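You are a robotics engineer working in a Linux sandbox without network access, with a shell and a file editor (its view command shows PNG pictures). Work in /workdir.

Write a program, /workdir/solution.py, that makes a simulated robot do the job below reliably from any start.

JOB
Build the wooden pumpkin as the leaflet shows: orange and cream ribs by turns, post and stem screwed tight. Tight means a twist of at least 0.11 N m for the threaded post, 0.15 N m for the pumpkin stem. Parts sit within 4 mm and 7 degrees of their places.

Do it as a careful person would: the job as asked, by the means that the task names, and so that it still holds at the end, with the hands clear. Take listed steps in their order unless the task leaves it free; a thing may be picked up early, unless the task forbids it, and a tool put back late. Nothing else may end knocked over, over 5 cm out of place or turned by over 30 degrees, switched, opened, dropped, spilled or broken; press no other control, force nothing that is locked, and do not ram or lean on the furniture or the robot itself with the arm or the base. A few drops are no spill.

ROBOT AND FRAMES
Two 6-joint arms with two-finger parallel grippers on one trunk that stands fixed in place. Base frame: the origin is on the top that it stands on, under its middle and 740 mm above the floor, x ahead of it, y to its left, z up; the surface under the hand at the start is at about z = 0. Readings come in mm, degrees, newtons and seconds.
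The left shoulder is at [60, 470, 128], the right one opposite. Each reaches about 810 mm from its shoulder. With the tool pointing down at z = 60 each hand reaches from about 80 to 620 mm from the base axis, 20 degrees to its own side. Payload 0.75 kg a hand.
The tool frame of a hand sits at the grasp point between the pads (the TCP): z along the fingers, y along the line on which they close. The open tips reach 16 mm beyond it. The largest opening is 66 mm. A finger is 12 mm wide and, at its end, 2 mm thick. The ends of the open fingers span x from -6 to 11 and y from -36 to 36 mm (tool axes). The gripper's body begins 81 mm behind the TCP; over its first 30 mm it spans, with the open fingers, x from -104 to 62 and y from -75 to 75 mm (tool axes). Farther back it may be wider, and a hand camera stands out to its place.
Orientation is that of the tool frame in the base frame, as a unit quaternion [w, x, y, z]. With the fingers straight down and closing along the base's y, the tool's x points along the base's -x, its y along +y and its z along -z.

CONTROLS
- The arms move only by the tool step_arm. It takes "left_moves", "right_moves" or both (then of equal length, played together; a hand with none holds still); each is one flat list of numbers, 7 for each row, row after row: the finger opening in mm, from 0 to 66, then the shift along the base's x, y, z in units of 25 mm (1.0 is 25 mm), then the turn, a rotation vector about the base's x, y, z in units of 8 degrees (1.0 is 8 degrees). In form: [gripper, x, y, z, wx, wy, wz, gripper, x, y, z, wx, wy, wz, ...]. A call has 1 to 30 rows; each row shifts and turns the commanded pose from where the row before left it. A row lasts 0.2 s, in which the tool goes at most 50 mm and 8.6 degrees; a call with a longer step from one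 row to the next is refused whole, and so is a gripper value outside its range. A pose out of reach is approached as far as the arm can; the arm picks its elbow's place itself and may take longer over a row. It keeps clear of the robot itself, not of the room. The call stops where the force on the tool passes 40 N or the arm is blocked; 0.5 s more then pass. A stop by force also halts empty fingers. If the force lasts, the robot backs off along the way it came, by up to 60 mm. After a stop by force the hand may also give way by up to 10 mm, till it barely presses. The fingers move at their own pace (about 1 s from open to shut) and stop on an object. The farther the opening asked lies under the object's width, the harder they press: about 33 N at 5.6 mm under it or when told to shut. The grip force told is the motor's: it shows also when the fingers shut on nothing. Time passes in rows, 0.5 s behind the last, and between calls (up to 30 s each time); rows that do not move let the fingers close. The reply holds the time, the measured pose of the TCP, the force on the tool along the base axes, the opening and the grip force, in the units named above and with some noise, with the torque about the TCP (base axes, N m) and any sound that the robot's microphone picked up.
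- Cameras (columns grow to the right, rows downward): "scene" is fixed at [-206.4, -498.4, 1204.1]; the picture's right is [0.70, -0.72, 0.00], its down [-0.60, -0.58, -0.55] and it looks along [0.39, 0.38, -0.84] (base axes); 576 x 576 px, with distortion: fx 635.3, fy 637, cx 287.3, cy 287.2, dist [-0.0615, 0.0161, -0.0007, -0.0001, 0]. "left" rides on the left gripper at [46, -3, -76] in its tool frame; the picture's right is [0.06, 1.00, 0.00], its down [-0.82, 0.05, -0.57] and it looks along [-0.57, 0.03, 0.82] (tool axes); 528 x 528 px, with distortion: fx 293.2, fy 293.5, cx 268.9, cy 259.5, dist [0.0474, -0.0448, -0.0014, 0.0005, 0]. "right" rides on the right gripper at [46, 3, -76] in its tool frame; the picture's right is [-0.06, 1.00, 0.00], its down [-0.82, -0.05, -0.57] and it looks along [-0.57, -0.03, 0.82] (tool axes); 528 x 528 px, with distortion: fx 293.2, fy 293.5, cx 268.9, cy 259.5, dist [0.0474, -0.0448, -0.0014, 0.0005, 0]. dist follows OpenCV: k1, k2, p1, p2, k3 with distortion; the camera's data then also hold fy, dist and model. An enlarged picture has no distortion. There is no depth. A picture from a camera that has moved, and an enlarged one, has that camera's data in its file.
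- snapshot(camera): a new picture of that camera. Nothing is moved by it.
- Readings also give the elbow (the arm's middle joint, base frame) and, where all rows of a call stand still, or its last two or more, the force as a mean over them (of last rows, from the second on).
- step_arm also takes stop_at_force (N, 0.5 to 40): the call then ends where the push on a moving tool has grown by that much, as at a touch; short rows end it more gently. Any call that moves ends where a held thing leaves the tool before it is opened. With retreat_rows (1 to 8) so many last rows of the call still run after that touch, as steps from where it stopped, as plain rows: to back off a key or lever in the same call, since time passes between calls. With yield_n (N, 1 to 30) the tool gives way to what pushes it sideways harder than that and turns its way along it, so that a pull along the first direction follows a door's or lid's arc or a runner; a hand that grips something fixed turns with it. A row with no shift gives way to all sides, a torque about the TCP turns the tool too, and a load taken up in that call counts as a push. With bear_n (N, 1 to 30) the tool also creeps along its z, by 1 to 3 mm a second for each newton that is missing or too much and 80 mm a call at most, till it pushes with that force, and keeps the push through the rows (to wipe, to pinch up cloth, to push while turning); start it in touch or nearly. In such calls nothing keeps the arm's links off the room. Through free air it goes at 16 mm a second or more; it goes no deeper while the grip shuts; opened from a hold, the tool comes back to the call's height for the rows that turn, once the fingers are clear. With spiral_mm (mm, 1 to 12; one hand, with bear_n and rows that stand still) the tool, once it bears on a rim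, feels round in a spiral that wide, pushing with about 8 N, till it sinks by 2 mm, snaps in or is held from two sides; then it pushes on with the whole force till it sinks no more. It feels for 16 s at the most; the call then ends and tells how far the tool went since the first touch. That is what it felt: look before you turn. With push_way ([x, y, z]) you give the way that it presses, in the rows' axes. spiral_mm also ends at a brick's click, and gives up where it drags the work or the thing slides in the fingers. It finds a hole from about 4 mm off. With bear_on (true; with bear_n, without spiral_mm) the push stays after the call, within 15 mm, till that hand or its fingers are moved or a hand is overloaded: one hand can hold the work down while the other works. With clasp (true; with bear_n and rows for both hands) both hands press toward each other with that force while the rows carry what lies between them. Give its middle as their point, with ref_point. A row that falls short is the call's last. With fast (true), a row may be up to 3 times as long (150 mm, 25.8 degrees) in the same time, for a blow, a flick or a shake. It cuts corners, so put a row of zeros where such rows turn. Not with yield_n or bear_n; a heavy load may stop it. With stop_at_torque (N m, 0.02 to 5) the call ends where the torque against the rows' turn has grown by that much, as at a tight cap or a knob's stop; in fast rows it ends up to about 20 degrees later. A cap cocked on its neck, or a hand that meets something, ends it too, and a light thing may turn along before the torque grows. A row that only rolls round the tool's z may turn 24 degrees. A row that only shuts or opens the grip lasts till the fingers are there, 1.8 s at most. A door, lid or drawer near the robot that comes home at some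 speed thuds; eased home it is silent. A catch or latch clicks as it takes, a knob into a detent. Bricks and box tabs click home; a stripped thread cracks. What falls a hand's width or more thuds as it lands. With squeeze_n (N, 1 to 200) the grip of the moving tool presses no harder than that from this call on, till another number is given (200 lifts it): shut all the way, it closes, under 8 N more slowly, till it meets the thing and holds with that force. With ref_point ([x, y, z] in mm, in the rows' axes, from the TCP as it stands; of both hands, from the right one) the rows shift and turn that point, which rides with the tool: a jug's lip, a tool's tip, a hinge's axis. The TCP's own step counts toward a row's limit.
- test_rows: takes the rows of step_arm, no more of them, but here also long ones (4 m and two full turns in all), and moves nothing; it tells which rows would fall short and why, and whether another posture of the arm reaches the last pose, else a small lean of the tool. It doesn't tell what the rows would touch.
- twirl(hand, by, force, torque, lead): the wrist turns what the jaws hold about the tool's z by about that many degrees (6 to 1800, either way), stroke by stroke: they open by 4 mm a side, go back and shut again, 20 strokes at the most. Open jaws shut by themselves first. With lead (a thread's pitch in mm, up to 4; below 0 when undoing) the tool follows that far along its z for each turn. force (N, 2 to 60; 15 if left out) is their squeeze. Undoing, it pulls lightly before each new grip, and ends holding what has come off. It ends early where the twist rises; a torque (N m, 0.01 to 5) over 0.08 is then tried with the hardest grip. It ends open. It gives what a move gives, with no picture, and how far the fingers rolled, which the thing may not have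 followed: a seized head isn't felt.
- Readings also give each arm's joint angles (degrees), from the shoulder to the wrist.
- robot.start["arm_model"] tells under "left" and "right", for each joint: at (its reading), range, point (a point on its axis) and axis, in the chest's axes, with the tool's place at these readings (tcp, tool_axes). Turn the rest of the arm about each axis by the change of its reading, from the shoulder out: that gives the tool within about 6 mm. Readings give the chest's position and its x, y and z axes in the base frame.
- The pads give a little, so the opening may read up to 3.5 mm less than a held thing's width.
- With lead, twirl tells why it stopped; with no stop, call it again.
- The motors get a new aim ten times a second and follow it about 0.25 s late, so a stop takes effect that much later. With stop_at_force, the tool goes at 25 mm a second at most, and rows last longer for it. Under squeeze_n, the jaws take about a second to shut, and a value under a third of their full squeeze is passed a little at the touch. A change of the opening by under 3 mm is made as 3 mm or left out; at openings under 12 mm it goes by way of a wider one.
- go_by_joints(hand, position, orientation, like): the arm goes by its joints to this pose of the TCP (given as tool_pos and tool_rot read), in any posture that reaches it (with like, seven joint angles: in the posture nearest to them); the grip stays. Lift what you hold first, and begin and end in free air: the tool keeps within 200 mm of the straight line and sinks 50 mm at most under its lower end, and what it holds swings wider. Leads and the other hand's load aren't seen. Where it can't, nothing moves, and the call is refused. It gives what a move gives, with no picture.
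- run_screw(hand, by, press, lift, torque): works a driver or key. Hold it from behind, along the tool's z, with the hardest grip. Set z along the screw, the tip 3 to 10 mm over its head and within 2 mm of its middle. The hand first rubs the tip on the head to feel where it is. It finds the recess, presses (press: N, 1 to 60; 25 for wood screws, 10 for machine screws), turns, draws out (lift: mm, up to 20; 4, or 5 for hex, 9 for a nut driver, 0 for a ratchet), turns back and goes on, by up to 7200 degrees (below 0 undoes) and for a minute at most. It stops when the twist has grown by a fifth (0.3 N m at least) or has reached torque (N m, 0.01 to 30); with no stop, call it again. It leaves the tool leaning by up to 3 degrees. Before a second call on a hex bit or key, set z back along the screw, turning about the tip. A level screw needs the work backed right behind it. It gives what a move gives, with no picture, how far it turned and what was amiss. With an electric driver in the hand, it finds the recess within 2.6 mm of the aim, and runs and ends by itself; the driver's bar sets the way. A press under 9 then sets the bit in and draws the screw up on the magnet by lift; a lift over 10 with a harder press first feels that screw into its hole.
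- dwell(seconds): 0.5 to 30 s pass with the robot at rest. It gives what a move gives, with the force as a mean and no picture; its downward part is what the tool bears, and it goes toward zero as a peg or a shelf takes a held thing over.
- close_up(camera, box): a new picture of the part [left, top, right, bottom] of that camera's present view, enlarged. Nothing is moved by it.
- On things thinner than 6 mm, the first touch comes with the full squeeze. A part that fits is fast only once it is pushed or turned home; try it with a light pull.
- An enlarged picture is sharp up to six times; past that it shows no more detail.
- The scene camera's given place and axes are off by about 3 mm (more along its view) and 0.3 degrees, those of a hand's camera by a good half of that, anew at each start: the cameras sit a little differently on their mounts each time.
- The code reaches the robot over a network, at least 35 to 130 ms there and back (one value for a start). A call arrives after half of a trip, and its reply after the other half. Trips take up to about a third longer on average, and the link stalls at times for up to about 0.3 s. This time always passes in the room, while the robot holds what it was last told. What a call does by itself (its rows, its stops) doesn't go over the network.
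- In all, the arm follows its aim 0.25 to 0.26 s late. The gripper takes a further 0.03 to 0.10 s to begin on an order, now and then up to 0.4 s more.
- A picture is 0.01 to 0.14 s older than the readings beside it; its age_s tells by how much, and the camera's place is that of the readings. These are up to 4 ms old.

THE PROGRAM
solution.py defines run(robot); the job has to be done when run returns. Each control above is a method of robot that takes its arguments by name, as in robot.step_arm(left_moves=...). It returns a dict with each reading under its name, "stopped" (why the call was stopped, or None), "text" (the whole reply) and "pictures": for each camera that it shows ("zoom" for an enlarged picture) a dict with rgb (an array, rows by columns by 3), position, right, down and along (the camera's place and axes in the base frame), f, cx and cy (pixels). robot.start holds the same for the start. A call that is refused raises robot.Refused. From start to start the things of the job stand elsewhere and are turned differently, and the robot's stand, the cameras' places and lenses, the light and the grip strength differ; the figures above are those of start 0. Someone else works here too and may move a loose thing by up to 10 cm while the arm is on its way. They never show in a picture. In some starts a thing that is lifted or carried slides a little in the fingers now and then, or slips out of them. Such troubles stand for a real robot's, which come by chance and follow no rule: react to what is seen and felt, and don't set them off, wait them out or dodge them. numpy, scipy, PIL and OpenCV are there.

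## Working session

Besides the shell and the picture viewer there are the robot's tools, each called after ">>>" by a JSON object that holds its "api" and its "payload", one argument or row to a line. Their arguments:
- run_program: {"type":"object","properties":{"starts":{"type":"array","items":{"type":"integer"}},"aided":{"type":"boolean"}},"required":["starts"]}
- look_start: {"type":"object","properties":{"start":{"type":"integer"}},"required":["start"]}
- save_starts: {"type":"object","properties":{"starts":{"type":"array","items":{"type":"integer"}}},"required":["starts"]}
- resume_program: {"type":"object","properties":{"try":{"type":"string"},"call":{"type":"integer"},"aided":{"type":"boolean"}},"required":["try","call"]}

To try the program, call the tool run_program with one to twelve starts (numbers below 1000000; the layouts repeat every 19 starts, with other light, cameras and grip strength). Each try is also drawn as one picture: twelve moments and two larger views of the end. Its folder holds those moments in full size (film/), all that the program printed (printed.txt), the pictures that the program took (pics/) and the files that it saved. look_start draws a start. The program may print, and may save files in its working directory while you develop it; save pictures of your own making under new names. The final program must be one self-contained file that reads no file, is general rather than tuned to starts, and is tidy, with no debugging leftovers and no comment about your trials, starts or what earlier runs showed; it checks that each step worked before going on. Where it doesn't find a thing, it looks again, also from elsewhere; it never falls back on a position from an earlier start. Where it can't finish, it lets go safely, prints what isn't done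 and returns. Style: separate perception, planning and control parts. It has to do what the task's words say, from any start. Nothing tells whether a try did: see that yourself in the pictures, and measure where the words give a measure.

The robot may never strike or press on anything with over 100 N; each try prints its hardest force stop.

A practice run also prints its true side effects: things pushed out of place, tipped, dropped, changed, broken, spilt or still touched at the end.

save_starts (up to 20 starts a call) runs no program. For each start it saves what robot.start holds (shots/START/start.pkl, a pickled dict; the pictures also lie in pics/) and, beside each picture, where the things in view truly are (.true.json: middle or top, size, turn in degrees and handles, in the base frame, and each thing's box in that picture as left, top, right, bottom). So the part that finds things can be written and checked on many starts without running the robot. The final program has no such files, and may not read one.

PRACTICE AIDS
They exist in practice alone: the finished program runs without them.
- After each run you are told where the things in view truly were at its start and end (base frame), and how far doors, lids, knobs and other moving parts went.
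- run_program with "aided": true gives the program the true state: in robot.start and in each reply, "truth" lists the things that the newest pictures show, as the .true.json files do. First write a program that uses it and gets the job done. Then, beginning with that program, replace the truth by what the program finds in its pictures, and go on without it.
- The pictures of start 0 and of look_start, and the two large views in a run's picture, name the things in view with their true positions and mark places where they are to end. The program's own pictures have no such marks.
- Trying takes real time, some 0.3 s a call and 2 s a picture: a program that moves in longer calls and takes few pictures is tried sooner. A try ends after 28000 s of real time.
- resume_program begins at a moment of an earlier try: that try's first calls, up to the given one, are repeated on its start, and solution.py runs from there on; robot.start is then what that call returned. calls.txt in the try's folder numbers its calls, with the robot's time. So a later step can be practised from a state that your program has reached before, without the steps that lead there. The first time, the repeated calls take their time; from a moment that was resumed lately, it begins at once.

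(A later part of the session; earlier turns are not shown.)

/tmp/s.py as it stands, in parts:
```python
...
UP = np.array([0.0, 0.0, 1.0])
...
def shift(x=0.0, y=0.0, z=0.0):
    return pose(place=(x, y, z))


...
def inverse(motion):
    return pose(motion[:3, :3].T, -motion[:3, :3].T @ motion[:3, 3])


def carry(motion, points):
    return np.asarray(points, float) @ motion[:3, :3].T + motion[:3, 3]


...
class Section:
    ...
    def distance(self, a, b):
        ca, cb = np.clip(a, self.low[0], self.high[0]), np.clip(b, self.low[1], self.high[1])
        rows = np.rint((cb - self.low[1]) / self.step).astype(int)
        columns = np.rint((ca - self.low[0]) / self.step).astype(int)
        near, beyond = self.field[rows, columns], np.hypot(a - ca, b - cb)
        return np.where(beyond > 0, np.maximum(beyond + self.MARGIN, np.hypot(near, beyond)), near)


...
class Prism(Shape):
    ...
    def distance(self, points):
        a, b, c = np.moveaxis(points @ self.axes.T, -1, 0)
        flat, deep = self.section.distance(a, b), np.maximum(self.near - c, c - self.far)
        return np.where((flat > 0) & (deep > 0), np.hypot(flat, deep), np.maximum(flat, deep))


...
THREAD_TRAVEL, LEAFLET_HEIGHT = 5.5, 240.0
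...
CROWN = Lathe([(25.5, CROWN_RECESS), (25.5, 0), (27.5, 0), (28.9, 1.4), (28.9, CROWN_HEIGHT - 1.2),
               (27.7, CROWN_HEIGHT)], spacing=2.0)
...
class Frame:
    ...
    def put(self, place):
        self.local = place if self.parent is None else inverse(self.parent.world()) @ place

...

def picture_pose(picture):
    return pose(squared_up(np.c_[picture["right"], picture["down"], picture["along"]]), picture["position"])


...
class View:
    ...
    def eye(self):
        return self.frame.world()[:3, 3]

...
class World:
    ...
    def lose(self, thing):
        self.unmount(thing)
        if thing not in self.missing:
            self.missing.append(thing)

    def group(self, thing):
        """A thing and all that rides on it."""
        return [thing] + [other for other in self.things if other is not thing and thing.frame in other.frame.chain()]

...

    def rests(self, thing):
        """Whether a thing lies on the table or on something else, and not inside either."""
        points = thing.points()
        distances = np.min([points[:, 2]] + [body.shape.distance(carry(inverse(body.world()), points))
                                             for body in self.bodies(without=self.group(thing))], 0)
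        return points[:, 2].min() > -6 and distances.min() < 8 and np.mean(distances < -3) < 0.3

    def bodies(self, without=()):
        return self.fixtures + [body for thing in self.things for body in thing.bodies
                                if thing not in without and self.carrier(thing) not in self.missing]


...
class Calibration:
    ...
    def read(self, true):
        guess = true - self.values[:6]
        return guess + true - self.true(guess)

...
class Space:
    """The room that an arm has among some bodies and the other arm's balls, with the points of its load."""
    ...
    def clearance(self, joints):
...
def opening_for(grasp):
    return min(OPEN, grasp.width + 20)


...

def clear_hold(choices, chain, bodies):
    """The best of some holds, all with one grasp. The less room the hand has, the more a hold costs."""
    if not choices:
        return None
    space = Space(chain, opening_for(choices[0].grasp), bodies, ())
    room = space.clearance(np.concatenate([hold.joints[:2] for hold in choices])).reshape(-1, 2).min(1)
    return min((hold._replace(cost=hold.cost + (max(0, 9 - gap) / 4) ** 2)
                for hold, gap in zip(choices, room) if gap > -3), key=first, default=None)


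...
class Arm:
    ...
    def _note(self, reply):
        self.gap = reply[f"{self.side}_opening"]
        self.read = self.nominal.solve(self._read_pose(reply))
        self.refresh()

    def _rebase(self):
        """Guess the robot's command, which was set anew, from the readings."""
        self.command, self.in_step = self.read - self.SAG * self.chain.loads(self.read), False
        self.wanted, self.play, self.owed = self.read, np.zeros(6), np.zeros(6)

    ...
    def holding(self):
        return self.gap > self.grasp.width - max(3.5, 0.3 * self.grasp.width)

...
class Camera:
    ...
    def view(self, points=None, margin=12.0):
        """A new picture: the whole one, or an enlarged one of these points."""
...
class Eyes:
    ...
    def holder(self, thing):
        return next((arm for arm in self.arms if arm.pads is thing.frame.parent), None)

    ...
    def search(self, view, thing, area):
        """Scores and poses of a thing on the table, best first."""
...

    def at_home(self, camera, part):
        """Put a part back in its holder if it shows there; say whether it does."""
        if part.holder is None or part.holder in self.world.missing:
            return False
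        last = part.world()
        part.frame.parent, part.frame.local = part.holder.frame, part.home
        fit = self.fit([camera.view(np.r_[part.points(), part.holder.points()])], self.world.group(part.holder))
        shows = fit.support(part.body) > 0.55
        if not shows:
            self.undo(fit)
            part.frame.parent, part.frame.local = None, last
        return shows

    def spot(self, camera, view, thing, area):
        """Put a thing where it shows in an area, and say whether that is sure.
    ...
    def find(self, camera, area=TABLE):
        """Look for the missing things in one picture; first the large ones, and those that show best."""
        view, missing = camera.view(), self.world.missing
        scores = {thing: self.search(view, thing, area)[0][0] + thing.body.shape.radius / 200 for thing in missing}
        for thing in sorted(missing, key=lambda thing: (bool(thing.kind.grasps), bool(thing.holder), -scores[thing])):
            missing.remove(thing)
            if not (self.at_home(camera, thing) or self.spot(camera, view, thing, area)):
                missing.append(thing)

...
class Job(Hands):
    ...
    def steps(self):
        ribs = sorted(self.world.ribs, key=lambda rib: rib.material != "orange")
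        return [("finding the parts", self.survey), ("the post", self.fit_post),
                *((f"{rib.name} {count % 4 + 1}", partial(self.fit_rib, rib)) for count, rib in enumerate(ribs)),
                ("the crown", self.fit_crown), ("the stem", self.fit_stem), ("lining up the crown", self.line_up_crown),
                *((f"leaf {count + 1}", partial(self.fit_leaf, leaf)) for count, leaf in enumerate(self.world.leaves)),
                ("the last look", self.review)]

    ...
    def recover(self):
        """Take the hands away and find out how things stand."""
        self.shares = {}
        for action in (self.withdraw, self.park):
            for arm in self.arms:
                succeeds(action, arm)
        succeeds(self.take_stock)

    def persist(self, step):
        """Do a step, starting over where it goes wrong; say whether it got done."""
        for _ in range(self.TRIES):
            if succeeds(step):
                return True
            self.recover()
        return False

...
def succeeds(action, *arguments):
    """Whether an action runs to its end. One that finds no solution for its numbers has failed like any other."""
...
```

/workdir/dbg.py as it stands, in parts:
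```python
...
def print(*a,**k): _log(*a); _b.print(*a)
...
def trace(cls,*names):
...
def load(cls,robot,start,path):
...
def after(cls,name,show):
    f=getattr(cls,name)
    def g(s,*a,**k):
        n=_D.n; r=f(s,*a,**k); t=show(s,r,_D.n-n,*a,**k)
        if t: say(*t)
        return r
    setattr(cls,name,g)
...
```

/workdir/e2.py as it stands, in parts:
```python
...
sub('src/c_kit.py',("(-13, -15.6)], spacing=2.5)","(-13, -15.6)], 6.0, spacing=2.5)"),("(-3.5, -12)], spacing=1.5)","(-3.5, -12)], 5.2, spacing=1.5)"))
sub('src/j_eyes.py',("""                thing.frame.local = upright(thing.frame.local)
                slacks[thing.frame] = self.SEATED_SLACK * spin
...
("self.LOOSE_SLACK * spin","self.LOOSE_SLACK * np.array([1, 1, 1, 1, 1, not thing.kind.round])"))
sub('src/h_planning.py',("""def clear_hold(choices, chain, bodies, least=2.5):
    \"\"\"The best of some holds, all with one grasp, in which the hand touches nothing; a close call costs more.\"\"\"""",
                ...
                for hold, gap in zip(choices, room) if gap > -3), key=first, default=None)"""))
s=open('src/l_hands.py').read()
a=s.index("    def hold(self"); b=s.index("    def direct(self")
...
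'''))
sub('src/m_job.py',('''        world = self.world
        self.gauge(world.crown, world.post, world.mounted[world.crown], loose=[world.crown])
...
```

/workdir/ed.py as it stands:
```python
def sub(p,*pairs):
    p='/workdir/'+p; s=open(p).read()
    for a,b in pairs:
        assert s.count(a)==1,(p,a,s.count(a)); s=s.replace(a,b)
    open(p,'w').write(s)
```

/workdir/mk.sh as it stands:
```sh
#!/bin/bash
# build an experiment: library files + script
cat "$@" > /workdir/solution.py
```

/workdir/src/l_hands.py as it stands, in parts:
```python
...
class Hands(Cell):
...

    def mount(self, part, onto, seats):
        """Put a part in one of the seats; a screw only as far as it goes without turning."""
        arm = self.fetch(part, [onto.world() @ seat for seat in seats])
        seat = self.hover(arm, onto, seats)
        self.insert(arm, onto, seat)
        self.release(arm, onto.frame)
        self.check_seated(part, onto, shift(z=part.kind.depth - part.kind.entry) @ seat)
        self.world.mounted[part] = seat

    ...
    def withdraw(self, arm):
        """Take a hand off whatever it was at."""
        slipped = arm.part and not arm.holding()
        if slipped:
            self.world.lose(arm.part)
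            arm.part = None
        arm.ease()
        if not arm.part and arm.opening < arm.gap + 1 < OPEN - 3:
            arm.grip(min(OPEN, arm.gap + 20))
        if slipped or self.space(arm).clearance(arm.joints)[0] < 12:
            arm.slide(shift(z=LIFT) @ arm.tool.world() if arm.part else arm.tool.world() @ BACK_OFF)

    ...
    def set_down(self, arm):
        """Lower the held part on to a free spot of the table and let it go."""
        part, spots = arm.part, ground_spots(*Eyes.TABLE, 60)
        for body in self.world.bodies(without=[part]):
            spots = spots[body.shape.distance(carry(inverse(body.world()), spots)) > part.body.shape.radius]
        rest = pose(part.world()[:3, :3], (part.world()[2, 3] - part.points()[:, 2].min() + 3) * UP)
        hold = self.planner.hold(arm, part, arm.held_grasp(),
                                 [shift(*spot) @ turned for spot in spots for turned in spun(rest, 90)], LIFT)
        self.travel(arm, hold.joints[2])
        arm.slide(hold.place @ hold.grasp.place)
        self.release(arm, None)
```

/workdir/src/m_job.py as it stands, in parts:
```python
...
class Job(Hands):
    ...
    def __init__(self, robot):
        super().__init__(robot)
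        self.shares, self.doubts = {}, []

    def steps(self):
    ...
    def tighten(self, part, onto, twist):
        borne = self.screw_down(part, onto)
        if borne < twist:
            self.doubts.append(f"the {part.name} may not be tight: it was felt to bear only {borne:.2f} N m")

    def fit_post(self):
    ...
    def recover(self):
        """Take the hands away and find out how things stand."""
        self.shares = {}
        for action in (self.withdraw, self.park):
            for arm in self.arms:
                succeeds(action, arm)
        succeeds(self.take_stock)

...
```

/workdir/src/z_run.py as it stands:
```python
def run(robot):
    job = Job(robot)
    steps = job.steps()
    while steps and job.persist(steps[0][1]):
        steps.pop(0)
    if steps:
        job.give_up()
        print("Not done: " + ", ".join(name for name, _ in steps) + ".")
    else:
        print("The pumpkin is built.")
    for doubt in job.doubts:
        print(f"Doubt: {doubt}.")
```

```bash
cd /workdir && python3 - <<'E'
from ed import sub
sub('src/j_eyes.py',('''    def at_home(self, camera, part):
        """Put a part back in its holder if it shows there; say whether it does."""
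        if part.holder is None or part.holder in self.world.missing:
            return False
        last = part.world()
        part.frame.parent, part.frame.local = part.holder.frame, part.home
        fit = self.fit([camera.view(np.r_[part.points(), part.holder.points()])], self.world.group(part.holder))
''','''    def shows_at(self, camera, part, onto, place):
        """Put a stray part at a place on another thing if it shows there; say whether it does."""
        carrier, last = self.world.carrier(onto), part.world()
        if carrier in self.world.missing:
            return False
        part.frame.parent, part.frame.local = onto.frame, place
        fit = self.fit([camera.view(np.r_[part.points(), onto.points()])], self.world.group(carrier))
'''),
('''            if not (self.at_home(camera, thing) or self.spot(camera, view, thing, area)):
''','''            at_home = thing.holder and self.shows_at(camera, thing, thing.holder, thing.home)
            if not (at_home or self.spot(camera, view, thing, area)):
'''))
sub('src/f_world.py',('''    def rests(self, thing):
        """Whether a thing lies on the table or on something else, and not inside either."""
        points = thing.points()
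        distances = np.min([points[:, 2]] + [body.shape.distance(carry(inverse(body.world()), points))
                                             for body in self.bodies(without=self.group(thing))], 0)
        return points[:, 2].min() > -6 and distances.min() < 8 and np.mean(distances < -3) < 0.3
''','''    def rests(self, thing):
        """Whether a thing lies on the table or on something else, and not inside either."""
        points = thing.points()
        distances = np.minimum(points[:, 2], distances_to(self.bodies(without=self.group(thing)), points))
        return points[:, 2].min() > -6 and distances.min() < 8 and np.mean(distances < -3) < 0.3

    def on_stud(self, part):
        """Whether a stud reaches well into a threaded part."""
        return part.kind.threaded and distances_to(self.bodies(without=[part]), carry(part.world(), 3 * UP)) < 0
'''))
sub('src/d_vision.py',('''def picture_pose(picture):''','''def distances_to(bodies, points):
    """How far each point is from the nearest of some bodies; negative inside."""
    return np.min([body.shape.distance(carry(inverse(body.world()), points)) for body in bodies], 0)


def picture_pose(picture):'''))
sub('src/h_planning.py',('''def clear_hold(choices, chain, bodies):
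    """The best of some holds, all with one grasp. The less room the hand has, the more a hold costs."""
    if not choices:
        return None
    space = Space(chain, opening_for(choices[0].grasp), bodies, ())
    room = space.clearance(np.concatenate([hold.joints[:2] for hold in choices])).reshape(-1, 2).min(1)
    return min((hold._replace(cost=hold.cost + (max(0, 9 - gap) / 4) ** 2)
                for hold, gap in zip(choices, room) if gap > -3), key=first, default=None)
''','''def shuts_freely(hold, bodies):
    """Whether the fingertips meet none of these bodies on their way to the part."""
    grasp = hold.grasp
    way = [(0, side * y, z) for y in np.linspace(grasp.width, opening_for(grasp), 5) / 2
           for side in (1, -1) for z in (0, 7, 14)]
    return distances_to(bodies, carry(hold.place @ grasp.place, way)).min() > -1.5


def clear_hold(choices, chain, bodies):
    """The best of some holds, all with one grasp. The less room the hand has, the more a hold costs."""
    if not choices:
        return None
    space = Space(chain, opening_for(choices[0].grasp), bodies, ())
    room = space.clearance(np.concatenate([hold.joints[:2] for hold in choices])).reshape(-1, 2).min(1)
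    clear = sorted((hold._replace(cost=hold.cost + (max(0, 9 - gap) / 4) ** 2)
                    for hold, gap in zip(choices, room) if gap > -3), key=first)
    return next((hold for hold in clear if shuts_freely(hold, bodies)), None)
'''))
sub('src/l_hands.py',('''    def mount(self, part, onto, seats):
        """Put a part in one of the seats; a screw only as far as it goes without turning."""
''','''    def has_caught(self, part, onto, seat):
        """Whether a stray screw has dropped on to its thread, which holds it. Then it counts as mounted."""
        world = self.world
        world.mounted[part] = seat
        if not self.eyes.shows_at(self.eyes.scene, part, onto, shift(z=THREAD_TRAVEL) @ seat):
            del world.mounted[part]
        elif part in world.missing:
            world.missing.remove(part)
        return part in world.mounted

    def mount(self, part, onto, seats):
        """Put a part in one of the seats; a screw only as far as it goes without turning."""
        stray = part.frame.parent is None and (part.askew or part in self.world.missing)
        if stray and part.kind.threaded and self.has_caught(part, onto, seats[0]):
            return
'''),
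('''        """Take a hand off whatever it was at."""
        slipped = arm.part and not arm.holding()
        if slipped:
''','''        """Take a hand off whatever it was at. A screw that is on its thread can't be lifted, and is left there."""
        left = arm.part and (not arm.holding() or self.world.on_stud(arm.part))
        if left:
'''),
('''        if slipped or self.space(arm).clearance(arm.joints)[0] < 12:''','''        if left or self.space(arm).clearance(arm.joints)[0] < (20 if arm.part else 12):'''),
('''        for body in self.world.bodies(without=[part]):
            spots = spots[body.shape.distance(carry(inverse(body.world()), spots)) > part.body.shape.radius]
''','''        spots = spots[distances_to(self.world.bodies(without=[part]), spots) > part.body.shape.radius]
'''))
sub('src/m_job.py',('''        for action in (self.withdraw, self.park):
            for arm in self.arms:
                succeeds(action, arm)
''','''        for _ in range(2):
            if all([succeeds(action, arm) for action in (self.withdraw, self.park) for arm in self.arms]):
                break
'''))
E
cat src/a_math.py | sed -n 1,97p; cat src/*.py > /tmp/s.py; awk 'length>120' /tmp/s.py; python3 lint.py /tmp/s.py
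cat > x15.py <<'E'
trace(Hands,'hand_over','swivel','withdraw')
trace(Job,'recover','take_stock')
def run(robot):
    job=load(Job,robot,212%19,'/workdir/runs/051_start212/s04.pkl'); w=job.world
    for a in job.arms: a.fix=np.eye(4); a._note(robot.start); a._rebase(); a.opening=a.gap
    rib=next(r for r in w.ribs if r.material=='orange' and r not in w.mounted)
    w.lose(rib)
    job.recover()
    print(job.persist(partial(job.fit_rib,rib)))
E
./mk.sh src/[a-y]_*.py dbg.py x15.py; sed -n 565,575p runs/051_start212/calls.txt
```

```text
"""Builds the wooden pumpkin with two arms: the post, the ribs by turns, the crown, the stem and the leaves.

Perception fits models of the kit's parts to the edges in the pictures, and so also learns how the arms truly stand.
Planning chooses arms, grasps, viewpoints and clear paths. Control makes the moves and feels the parts home.
Each step is checked with the cameras, and is tried again from a fresh look at the table where it has not worked.
"""

import copy
import heapq
import itertools
from collections import Counter, namedtuple
from functools import partial

import cv2
import numpy as np
from scipy.ndimage import maximum_filter, minimum_filter1d, uniform_filter
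from scipy.optimize import least_squares, linear_sum_assignment
from scipy.spatial.transform import Rotation

# =====================================================================================
# Rigid motions. A pose is a 4 x 4 matrix; lengths are in mm, angles in degrees.
# =====================================================================================

DEG = np.pi / 180
UP = np.array([0.0, 0.0, 1.0])
TWIST_UNITS = np.array([1, 1, 1, DEG, DEG, DEG])


def pose(rotation=np.eye(3), place=(0, 0, 0)):
    result = np.eye(4)
    result[:3, :3] = rotation
    result[:3, 3] = place
    return result


def shift(x=0.0, y=0.0, z=0.0):
    return pose(place=(x, y, z))


def turn(x=0.0, y=0.0, z=0.0):
    """The turn by a rotation vector."""
    return pose(cv2.Rodrigues(np.array([x, y, z], float) * DEG)[0])


def from_twist(twist):
    return shift(*twist[:3]) @ turn(*twist[3:])


def to_twist(motion):
    return np.r_[motion[:3, 3], Rotation.from_matrix(motion[:3, :3]).as_rotvec() / DEG]


def inverse(motion):
    return pose(motion[:3, :3].T, -motion[:3, :3].T @ motion[:3, 3])


def carry(motion, points):
    return np.asarray(points, float) @ motion[:3, :3].T + motion[:3, 3]


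def unit(vectors):
    vectors = np.asarray(vectors, float)
    return vectors / (np.linalg.norm(vectors, axis=-1, keepdims=True) + 1e-12)


def length(vectors):
    return np.linalg.norm(vectors, axis=-1)


def squared_up(matrix):
    """The rotation nearest to a matrix of rounded axes."""
    u, _, vt = np.linalg.svd(matrix)
    return u @ vt


def bearing(vector):
    return np.arctan2(vector[1], vector[0]) / DEG


def wrap(angle, period=360.0):
    return (angle + period / 2) % period - period / 2


def angle_between(a, b):
    return np.arccos(np.clip(unit(a) @ unit(b), -1, 1)) / DEG


def tilt(motion):
    return angle_between(motion[:3, 2], UP)


def upright(motion, height=None):
    """The same pose stood upright, and at this height if one is given."""
    x, y, z = motion[:3, 3]
    return shift(x, y, z if height is None else height) @ turn(z=bearing(motion[:3, 0]))


unused run 2576
undefined set()
565 722.5 s step_arm
566 724.5 s step_arm
567 726.3 s step_arm
568 732.2 s step_arm
569 733.0 s go_by_joints
570 738.6 s step_arm
571 738.7 s close_up
572 738.9 s close_up
573 739.1 s close_up
574 739.3 s close_up
575 739.4 s snapshot
```

>>> {"api": "resume_program", "payload": {
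  "try": "051_start212",
  "call": 570,
  "aided": true
}}

```text
start 212: the program ran to its end; ended at 917 s after 130 calls; force stops 0; side effects: none; picture: runs/052_start212/film.png
truly, at the start (base frame, mm): round pumpkin base middle [241.0, -21.0, 19.0], turned -103.0 degrees; orange rib middle [259.0, 379.0, 78.0], turned -144.0 degrees; cream rib middle [311.0, 307.0, 78.0], turned -144.0 degrees; orange rib middle [285.0, 343.0, 78.0], turned -144.0 degrees; cream rib middle [372.0, -285.0, 78.0], turned 173.0 degrees; orange rib middle [378.0, -242.0, 78.0], turned 173.0 degrees; cream rib middle [337.0, 272.0, 78.0], turned -144.0 degrees; orange rib middle [367.0, -329.0, 78.0], turned 173.0 degrees; cream rib middle [361.0, -373.0, 78.0], turned 173.0 degrees; green crown middle [250.0, 140.0, 11.0], turned -90.0 degrees; wooden leaf middle [192.0, -281.0, 43.0], turned -172.0 degrees; wooden leaf middle [198.0, -324.0, 43.0], turned -172.0 degrees; threaded post middle [357.0, 232.0, 81.0], turned 126.0 degrees; pumpkin stem middle [209.0, -186.0, 22.0], turned 104.0 degrees; short rib rack middle [363.0, -306.0, 11.0], turned -97.0 degrees; leaf block middle [218.0, -299.0, 11.0], turned -82.0 degrees
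truly, at the end (base frame, mm): round pumpkin base middle [241.0, -22.0, 19.0], turned -103.0 degrees; orange rib middle [295.0, 12.0, 80.0], turned 32.0 degrees; cream rib middle [311.0, 307.0, 78.0], turned -144.0 degrees; orange rib middle [208.0, 32.0, 80.0], turned 123.0 degrees; cream rib middle [372.0, -283.0, 78.0], turned 173.0 degrees; orange rib middle [188.0, -56.0, 80.0], turned -149.0 degrees; cream rib middle [337.0, 272.0, 78.0], turned -144.0 degrees; orange rib middle [275.0, -76.0, 80.0], turned -58.0 degrees; cream rib middle [361.0, -373.0, 78.0], turned 173.0 degrees; green crown middle [250.0, 140.0, 11.0], turned -90.0 degrees; wooden leaf middle [192.0, -281.0, 43.0], turned -172.0 degrees; wooden leaf middle [198.0, -324.0, 43.0], turned -172.0 degrees; threaded post middle [241.0, -22.0, 99.0], turned -172.0 degrees; pumpkin stem middle [209.0, -186.0, 22.0], turned 104.0 degrees; short rib rack middle [363.0, -306.0, 11.0], turned -97.0 degrees; leaf block middle [218.0, -299.0, 11.0], turned -82.0 degrees
True
```

```bash
cd /workdir && cat > x15.py <<'E'
trace(Hands,'hand_over','swivel','withdraw')
trace(Job,'recover','take_stock')
after(Hands,'has_caught',lambda s,r,n,*a:('   CAUGHT',r))
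def run(robot):
    job=load(Job,robot,218%19,'/workdir/runs/051_start218/s10.pkl'); w=job.world
    for a in job.arms: a.fix=np.eye(4); a._note(robot.start); a._rebase(); a.opening=a.gap
    w.lose(w.stem); w.stem.frame.put(shift(260,-40,200))
    job.recover()
    for n,s in job.steps()[11:]: print(n,job.persist(s))
E
./mk.sh src/[a-y]_*.py dbg.py x15.py; sed -n 1218,1223p runs/051_start218/calls.txt; grep -E "ROUTE|took|TROUBLE" runs/052_start212/log.txt | cut -c1-150
```

```text
1218 1605.4 s step_arm
1219 1607.2 s step_arm
1220 1611.4 s step_arm
1221 1615.7 s step_arm
1222 1615.8 s close_up
1223 1615.9 s close_up
[ 49   810s cpu  41]    ROUTE orange rib [('right', 18.1, [30.0, 14.0, 69.0], 46), ('left', 3.0, [-28.0, 0.0, 116.0], 15)]
[ 62   840s cpu  42]    took 26.8 23.4
[ 84   869s cpu  43]    took 5.3 22.8
```

>>> {"api": "resume_program", "payload": {
  "try": "051_start218",
  "call": 1221,
  "aided": true
}}

```text
start 218: the program ran to its end; ended at 2077 s after 348 calls; force stops 0; side effects: none; picture: runs/053_start218/film.png
truly, at the start (base frame, mm): round pumpkin base middle [243.0, -28.0, 19.0], turned -93.0 degrees; orange rib middle [444.0, 391.0, 78.0], turned -157.0 degrees; cream rib middle [478.0, 310.0, 78.0], turned -157.0 degrees; orange rib middle [461.0, 350.0, 78.0], turned -157.0 degrees; cream rib middle [483.0, -374.0, 78.0], turned 165.0 degrees; orange rib middle [494.0, -332.0, 78.0], turned 165.0 degrees; cream rib middle [494.0, 269.0, 78.0], turned -157.0 degrees; orange rib middle [471.0, -417.0, 78.0], turned 165.0 degrees; cream rib middle [460.0, -459.0, 78.0], turned 165.0 degrees; green crown middle [280.0, 140.0, 11.0], turned -65.0 degrees; wooden leaf middle [284.0, -327.0, 43.0], turned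 143.0 degrees; wooden leaf middle [257.0, -362.0, 43.0], turned 143.0 degrees; threaded post middle [505.0, 226.0, 81.0], turned 113.0 degrees; pumpkin stem middle [195.0, -245.0, 22.0], turned 99.0 degrees; long rib rack middle [471.0, 307.0, 11.0], turned -67.0 degrees; pumpkin leaflet middle [727.0, -46.0, 133.0], turned -83.0 degrees
truly, at the end (base frame, mm): round pumpkin base middle [309.0, -17.0, 19.0], turned -128.0 degrees; orange rib middle [259.0, 22.0, 80.0], turned 142.0 degrees; cream rib middle [301.0, 46.0, 80.0], turned 97.0 degrees; orange rib middle [350.0, 32.0, 80.0], turned 52.0 degrees; cream rib middle [247.0, -25.0, 80.0], turned -173.0 degrees; orange rib middle [360.0, -55.0, 80.0], turned -38.0 degrees; cream rib middle [372.0, -9.0, 80.0], turned 7.0 degrees; orange rib middle [271.0, -67.0, 80.0], turned -128.0 degrees; cream rib middle [318.0, -80.0, 80.0], turned -83.0 degrees; green crown middle [309.0, -16.0, 153.0], turned -36.0 degrees; wooden leaf middle [274.0, 10.0, 184.0], turned 144.0 degrees; wooden leaf middle [345.0, -42.0, 184.0], turned -36.0 degrees; threaded post middle [309.0, -17.0, 99.0], turned 93.0 degrees; pumpkin stem middle [309.0, -17.0, 186.0], turned 110.0 degrees; turkey beak middle [371.0, 900.0, 51.0], turned -90.0 degrees; turkey wing middle [317.0, 820.0, 27.0], turned -180.0 degrees
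the stem True
lining up the crown True
leaf 1 True
leaf 2 True
the last look True
```

```bash
cd /workdir && grep -E "CAUGHT|SPOT|TROUBLE|SCREWED|CROWN|swivel|ERROR" runs/053_start218/log.txt | cut -c1-160; ls runs | tail -4; cat src/*.py > /tmp/s.py; wc -l /tmp/s.py; awk 'length>120' /tmp/s.py; python3 lint.py /tmp/s.py; cat x10.py
```

```text
[ 29  1677s cpu  34]    SPOT left stem askew [295. -20. 193.] 1 true ([308.0, -17.0, 191.0], 0, [169.0, 213.0])
[ 30  1677s cpu  35]    CAUGHT True
[ 33  1686s cpu  36]    CROWN 26.7 true 27.0
[ 33  1686s cpu  36] swivel crown
[ 55  1726s cpu  38]    CROWN 2.5 true 2.0
[225  1924s cpu  42]    SCREWED stem 0.21
[228  1927s cpu  43]    CROWN 1.3 true 2.0
051_start217
051_start218
052_start212
053_start218
2587 /tmp/s.py
unused run 2576
undefined set()
trace(Hands,'hand_over','swivel','withdraw')
trace(Job,'recover','take_stock')
def run(robot):
    job=Job(Spy(robot)); steps=job.steps(); _D.save=False
    try:
        while steps and job.persist(steps[0][1]):
            dump(job,"s%02d"%(16-len(steps))); steps.pop(0); _D.save=True
        if steps: job.give_up(); print("NOT DONE: "+", ".join(n for n,_ in steps))
        else: print("BUILT")
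    except Exception: print(_tb.format_exc()[-1200:])
    print(job.doubts)
```

```bash
cd /workdir && for d in runs/04[89]_* runs/051_*; do echo "$d $(grep -E 'SCREWED|CROWN|swivel' $d/log.txt | sed -E 's/^\[[^]]*\] +//' | tr '\n' ';' | sed 's/ true /\//g; s/CROWN/C/g; s/SCREWED/S/g')"; done
```

```text
runs/048_start101 S post 0.233;C 1.1/1.0;S stem 0.222;C -1.7/-2.0;
runs/048_start204 S post 0.203;C 1.7/2.0;S stem 0.216;C -2.5/-3.0;
runs/048_start205 S post 0.224;C 2.1/1.0;S stem 0.248;C 0.0/-1.0;
runs/048_start206 S post 0.248;C 0.8/2.0;S stem 0.24;C -0.2/1.0;
runs/048_start207 S post 0.226;C 2.2/3.0;S stem 0.237;C -2.7/-3.0;
runs/048_start208 S post 0.209;C 2.2/3.0;S stem 0.219;C -4.6/-4.0;swivel crown;C -0.4/0.0;
runs/048_start209 S post 0.177;C 1.8/2.0;S stem 0.232;C 1.4/1.0;
runs/048_start210 S post 0.253;C 2.2/3.0;S stem 0.267;C 1.3/2.0;
runs/049_start211 S post 0.221;C 2.0/2.0;S stem 0.226;C 0.1/1.0;
runs/049_start212 S post 0.208;C 1.8/2.0;S stem 0.221;C -3.9/-3.0;swivel crown;C -0.9/0.0;
runs/049_start213 
runs/049_start216 S post 0.227;C 2.7/2.0;S stem 0.229;C -1.6/-3.0;
runs/049_start219 S post 0.229;C 3.0/3.0;S stem 0.304;C 1.7/1.0;
runs/049_start221 S post 0.218;C 1.8/2.0;S stem 0.28;C 1.0/2.0;
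runs/051_start212 S post 0.191;
runs/051_start213 S post 0.262;C 3.4/3.0;S stem 0.234;C 3.0/3.0;swivel crown;C 0.0/0.0;
runs/051_start214 S post 0.218;C -1.9/-2.0;swivel crown;C 1.5/1.0;S stem 0.227;C -7.9/-8.0;swivel crown;C -0.6/-1.0;
runs/051_start215 S post 0.211;C 2.5/2.0;S stem 0.31;C 1.4/1.0;
runs/051_start217 S post 0.215;C 2.0/2.0;S stem 0.271;C -1.1/-1.0;
runs/051_start218 S post 0.234;
```

```bash
cd /workdir && for d in 048_start208 049_start212 051_start213 051_start214; do echo "== $d"; python3 - $d <<'E'
import sys,re
L=open(f'runs/{sys.argv[1]}/log.txt').read().split('\n')
out=[];last={}
for l in L:
    m=re.search(r'TRUE (threaded post|green crown|pumpkin stem|round pumpkin base) \((.*)\)',l)
    if m: last[m[1].split()[-1]]=int(m[2].split(',')[3])
    elif re.search(r'stroke|SCREWED|swivel|CROWN|CHECKPOINT s15',l):
        t=re.sub(r'^\[[^]]*\] +','',l)[:22]
        if 'False' in t: out=[o for o in out if not (o.startswith('  stroke') and 'False' in o and o is out[-1])]
        out.append(f'  {t:24s} {last}')
print('\n'.join(out))
E
done
```

```text
== 048_start208
  stroke 0.059 False fri   {'base': -106, 'crown': -118, 'post': 6, 'stem': 91}
  stroke 0.208 True fric   {'base': -106, 'crown': -118, 'post': -151, 'stem': 91}
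  stroke 0.208 True fric   {'base': -106, 'crown': -118, 'post': -151, 'stem': 91}
  stroke 0.179 True fric   {'base': -106, 'crown': -118, 'post': -151, 'stem': 91}
  stroke 0.209 True fric   {'base': -106, 'crown': -118, 'post': -151, 'stem': 91}
  SCREWED post 0.209       {'base': -106, 'crown': -118, 'post': -151, 'stem': 91}
  CROWN 2.2 true 3.0       {'base': -106, 'crown': -103, 'post': -151, 'stem': 76}
  stroke 0.033 False fri   {'base': -106, 'crown': -103, 'post': -151, 'stem': -118}
  stroke 0.219 True fric   {'base': -106, 'crown': -110, 'post': -157, 'stem': 60}
  SCREWED stem 0.219       {'base': -106, 'crown': -110, 'post': -157, 'stem': 60}
  CROWN -4.6 true -4.0     {'base': -106, 'crown': -110, 'post': -157, 'stem': 60}
  swivel crown             {'base': -106, 'crown': -110, 'post': -157, 'stem': 60}
  CROWN -0.4 true 0.0      {'base': -106, 'crown': -106, 'post': -154, 'stem': 64}
  CHECKPOINT s15 call 12   {'base': -106, 'crown': -106, 'post': -154, 'stem': 64}
== 049_start212
  stroke 0.023 False fri   {'base': -103, 'crown': -90, 'post': -15, 'stem': 104}
  stroke 0.208 True fric   {'base': -103, 'crown': -90, 'post': -172, 'stem': 104}
  stroke 0.158 True fric   {'base': -103, 'crown': -90, 'post': -172, 'stem': 104}
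  stroke 0.181 True fric   {'base': -103, 'crown': -90, 'post': -172, 'stem': 104}
  stroke 0.163 True fric   {'base': -103, 'crown': -90, 'post': -173, 'stem': 104}
  SCREWED post 0.208       {'base': -103, 'crown': -90, 'post': -172, 'stem': 104}
  CROWN 1.8 true 2.0       {'base': -103, 'crown': -56, 'post': -172, 'stem': 105}
  stroke 0.052 False fri   {'base': -103, 'crown': -56, 'post': -172, 'stem': -88}
  stroke 0.221 True fric   {'base': -103, 'crown': -61, 'post': -177, 'stem': 94}
  SCREWED stem 0.221       {'base': -103, 'crown': -61, 'post': -177, 'stem': 94}
  CROWN -3.9 true -3.0     {'base': -103, 'crown': -61, 'post': -177, 'stem': 94}
  swivel crown             {'base': -103, 'crown': -61, 'post': -177, 'stem': 94}
  CROWN -0.9 true 0.0      {'base': -103, 'crown': -58, 'post': -175, 'stem': 96}
  CHECKPOINT s15 call 17   {'base': -103, 'crown': -58, 'post': -175, 'stem': 96}
== 051_start213
  stroke 0.057 False fri   {'base': -64, 'crown': -120, 'post': -18, 'stem': 63}
  stroke 0.177 True fric   {'base': -64, 'crown': -120, 'post': 171, 'stem': 63}
  stroke 0.262 True fric   {'base': -64, 'crown': -120, 'post': 164, 'stem': 63}
  SCREWED post 0.262       {'base': -64, 'crown': -120, 'post': 164, 'stem': 63}
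  CROWN 3.4 true 3.0       {'base': -64, 'crown': 164, 'post': 164, 'stem': 119}
  stroke 0.034 False fri   {'base': -64, 'crown': 164, 'post': 164, 'stem': -85}
  stroke 0.234 True fric   {'base': -64, 'crown': 164, 'post': 164, 'stem': 103}
  SCREWED stem 0.234       {'base': -64, 'crown': 164, 'post': 164, 'stem': 102}
  CROWN 3.0 true 3.0       {'base': -64, 'crown': 164, 'post': 164, 'stem': 102}
  swivel crown             {'base': -64, 'crown': 164, 'post': 164, 'stem': 102}
  CROWN 0.0 true 0.0       {'base': -64, 'crown': 161, 'post': 164, 'stem': 100}
  CHECKPOINT s15 call 15   {'base': -64, 'crown': 161, 'post': 164, 'stem': 100}
== 051_start214
  stroke 0.063 False fri   {'base': -94, 'crown': -92, 'post': 9, 'stem': 116}
  stroke 0.218 True fric   {'base': -94, 'crown': -92, 'post': -146, 'stem': 116}
  SCREWED post 0.218       {'base': -94, 'crown': -92, 'post': -146, 'stem': 116}
  CROWN -1.9 true -2.0     {'base': -93, 'crown': -5, 'post': -145, 'stem': 141}
  swivel crown             {'base': -93, 'crown': -5, 'post': -145, 'stem': 141}
  CROWN 1.5 true 1.0       {'base': -93, 'crown': -2, 'post': -145, 'stem': 141}
  stroke 0.069 False fri   {'base': -93, 'crown': -2, 'post': -145, 'stem': -50}
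  stroke 0.227 True fric   {'base': -93, 'crown': -11, 'post': -153, 'stem': 122}
  SCREWED stem 0.227       {'base': -93, 'crown': -11, 'post': -153, 'stem': 122}
  CROWN -7.9 true -8.0     {'base': -93, 'crown': -11, 'post': -153, 'stem': 122}
  swivel crown             {'base': -93, 'crown': -11, 'post': -153, 'stem': 122}
  CROWN -0.6 true -1.0     {'base': -93, 'crown': -4, 'post': -147, 'stem': 129}
  CHECKPOINT s15 call 16   {'base': -93, 'crown': -5, 'post': -147, 'stem': 129}
```

```bash
cd /workdir && python3 - <<'E'
from ed import sub
sub('src/m_job.py',('''        self.shares, self.doubts = {}, []
''','''        self.shares = {}
'''),('''        if borne < twist:
            self.doubts.append(f"the {part.name} may not be tight: it was felt to bear only {borne:.2f} N m")
''','''        verdict = "is tight" if borne >= twist else "may not be tight"
        print(f"The {part.name} {verdict}: it has borne a twist of {borne:.2f} N m.")
'''))
sub('src/z_run.py',('''    for doubt in job.doubts:
        print(f"Doubt: {doubt}.")
''',''))
E
sed -i '/job.doubts/d' x10.py x14.py; cp -r src old/src_ctx12; cat src/*.py > solution.py; awk 'length>120' solution.py; python3 lint.py solution.py; python3 -c "import ast;ast.parse(open('/workdir/solution.py').read())"; grep -nE "open\(|pickle|truth|imwrite|print\(|#" solution.py | grep -v "# ====" | cut -c1-150; tail -28 solution.py; cat src/g_kinematics.py
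```

```text
unused run 2576
undefined set()
21:# Rigid motions. A pose is a 4 x 4 matrix; lengths are in mm, angles in degrees.
99:# Shapes of the kit's parts
254:# The kit. Ribs and leaves have their origin on the tenon's shoulder and x pointing outward,
255:# the base has its origin in the middle of its top, and all else in the middle of its foot.
298:# The robot's links as balls (x, y, z, radius); those of the hand are in the tool frame
314:# Perception: pictures, and fitting shapes to their edges
593:# Perception: searching a picture for a thing by its colour and outline
759:# What is known of the table
929:# Planning: the arm's kinematics
1039:# Planning: clear paths, viewpoints and grasps
1250:# Control
1488:# Perception: keeping the world in line with what the cameras show
1808:# Control: the two arms among the things
1975:# Planning: which hands take a part to its place, and how they hold it
2084:# Control: picking a part up and putting it in its place
2415:# The job
2447:        print(f"The {part.name} {verdict}: it has borne a twist of {borne:.2f} N m.")
2571:        print(f"Trouble: {trouble}.")
2583:        print("Not done: " + ", ".join(name for name, _ in steps) + ".")
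2585:        print("The pumpkin is built.")
        for arm in self.arms:
            if arm.part and arm.part.holder and not succeeds(self.put_back, arm):
                succeeds(self.withdraw, arm)
            if arm.part:
                succeeds(self.set_down, arm)
            succeeds(self.park, arm)


def succeeds(action, *arguments):
    """Whether an action runs to its end. One that finds no solution for its numbers has failed like any other."""
    try:
        action(*arguments)
    except (Trouble, ValueError, LookupError, cv2.error) as trouble:
        print(f"Trouble: {trouble}.")
        return False
    return True


def run(robot):
    job = Job(robot)
    steps = job.steps()
    while steps and job.persist(steps[0][1]):
        steps.pop(0)
    if steps:
        job.give_up()
        print("Not done: " + ", ".join(name for name, _ in steps) + ".")
    else:
        print("The pumpkin is built.")
# =====================================================================================
# Planning: the arm's kinematics
# =====================================================================================

def spins(axis, angles):
    """Poses that turn by these angles about y (axis 1) or z (axis 2)."""
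    a, b = (axis + 1) % 3, (axis + 2) % 3
    result = np.zeros(np.shape(angles) + (4, 4))
    result[..., axis, axis] = result[..., 3, 3] = 1
    result[..., a, a] = result[..., b, b] = np.cos(angles * DEG)
    result[..., b, a] = np.sin(angles * DEG)
    result[..., a, b] = -result[..., b, a]
    return result


class Chain:
    """Waist, shoulder, elbow and a three-joint wrist. The methods take one posture or pose, or many."""
    AXES = (2, 1, 1, 2, 1, 2)
    MOST_SWING, LEAST_BEND, LEAST_WRIST_BEND = 74.5, 20.0, 20.0

    def __init__(self, model, chest):
        used = [k for k, axis in enumerate(model["axis"]) if any(axis)]
        points = np.array(model["point"])[used] + chest
        self.shoulder, self.foot = points[1], np.eye(4)
        waist, lean = bearing(points[4] - points[1]), model["at"][1]
        self.upper = (points[2] - points[1]) @ (turn(z=waist) @ turn(y=lean))[:3, :3] * [1, 0, 1]
        self.fore, self.palm = length(points[4] - points[2]), length(model["tcp"] + chest - points[4])
        self.steps = [shift(*self.shoulder), np.eye(4), shift(*self.upper), shift(z=self.fore), np.eye(4),
                      shift(z=self.palm)]
        self.outward = np.sign(self.shoulder[1])
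        self.low, self.high = (np.array(model["range"])[used] + [4, -4]).T
        self.low[0], self.high[0] = -self.MOST_SWING, self.MOST_SWING
        self.low[2], self.low[4] = self.LEAST_BEND, self.LEAST_WRIST_BEND

    def links(self, joints):
        """The poses of the six links; the last one is the tool's."""
        result, link = [], self.foot
        for axis, step, angles in zip(self.AXES, self.steps, np.moveaxis(np.asarray(joints, float), -1, 0)):
            link = link @ step @ spins(axis, angles)
            result.append(link)
        return np.stack(result, -3)

    def tool(self, joints):
        return self.links(joints)[..., 5, :, :]

    def solve(self, tools):
        """The joints for poses of the tool, with the elbow up. Poses out of reach give a stretched arm."""
        tools = inverse(self.foot) @ tools
        wrist = tools[..., :3, 3] - self.palm * tools[..., :3, 2] - self.shoulder
        upper, crook, span = length(self.upper), np.arctan2(self.upper[0], self.upper[2]), length(wrist)
        bend = np.arccos(np.clip((span ** 2 - upper ** 2 - self.fore ** 2) / (2 * upper * self.fore), -1, 1))
        lean = (np.arctan2(length(wrist[..., :2]), wrist[..., 2])
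                - np.arctan2(self.fore * np.sin(bend), upper + self.fore * np.cos(bend)))
        waist = np.arctan2(wrist[..., 1], wrist[..., 0])
        rest = np.swapaxes(spins(2, waist / DEG) @ spins(1, (lean + bend) / DEG), -1, -2) @ tools
        return np.stack([waist, lean - crook, bend + crook, np.arctan2(rest[..., 1, 2], rest[..., 0, 2]),
                         np.arccos(np.clip(rest[..., 2, 2], -1, 1)),
                         np.arctan2(rest[..., 2, 1], -rest[..., 2, 0])], -1) / DEG

    def room(self, joints):
        """How many degrees the nearest joint is from its limit."""
        return np.minimum(joints - self.low, self.high - joints).min(-1)

    def axes(self, links):
        return np.stack([links[..., k, :3, axis] for k, axis in enumerate(self.AXES)], -2)

    def loads(self, joints):
        """The torque of the arm's weight on each joint, in N m."""
        links = self.links(joints)
        places, result = links[..., :3, 3], 0
        gripper = (places[..., 4, :] + places[..., 5, :]) / 2
        for place, weight, bearers in ((places[..., 2, :], 8, 2), (places[..., 4, :], 6, 3), (gripper, 8, 5)):
            moments = np.cross(place[..., None, :] - places, -weight * UP / 1000)
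            result = result + (moments * self.axes(links)).sum(-1) * (np.arange(6) < bearers)
        return result


class Calibration:
    """How an arm truly is: its joints' offsets, their give under load, its camera's mount and the place of its foot."""
    SPREAD = np.array([1e-3, 0.5, 0.5, 3, 3, 3] + [1e-3, 0.025, 0.03, 0.25, 0.25, 1e-3] + [1.7] * 3 + [0.17] * 3
                      + [9, 5, 2.5, 0.2, 0.5, 0.9])

    def __init__(self, nominal, mount):
        self.chain, self.given_mount, self.sightings = copy.copy(nominal), mount, []
        self.adopt(np.zeros(len(self.SPREAD)))

    def adopt(self, values):
        self.values, self.mount = values, self.given_mount @ from_twist(values[12:18])
        self.chain.foot = shift(*self.chain.shoulder) @ from_twist(values[18:]) @ shift(*-self.chain.shoulder)

    def true(self, read):
        return read + self.values[:6] + self.values[6:12] * self.chain.loads(read)

    def read(self, true):
        guess = true - self.values[:6]
        return guess + true - self.true(guess)

    def learn(self, read, camera, covariance):
        """Fit the arm to all the poses in which its camera has been seen, this one included."""
        weight = np.linalg.inv(np.linalg.cholesky(covariance + np.diag([0.3] * 3 + [0.1] * 3) ** 2))
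        self.sightings.append((read, inverse(camera), weight))

        def misfits(values):
            self.adopt(values * self.SPREAD)
            return np.concatenate([values] + [weight @ to_twist(back @ self.chain.tool(self.true(read)) @ self.mount)
                                              for read, back, weight in self.sightings])

        misfits(least_squares(misfits, self.values / self.SPREAD, loss="soft_l1", f_scale=2.5, max_nfev=12).x)
```

```bash
cd /workdir && sed -i 's/^# Control$/# Control: moving one arm/' src/i_control.py && cat src/*.py > solution.py && md5sum solution.py
```

```text
24ed6e9415e57205374e4a3bc50a8350  solution.py
```

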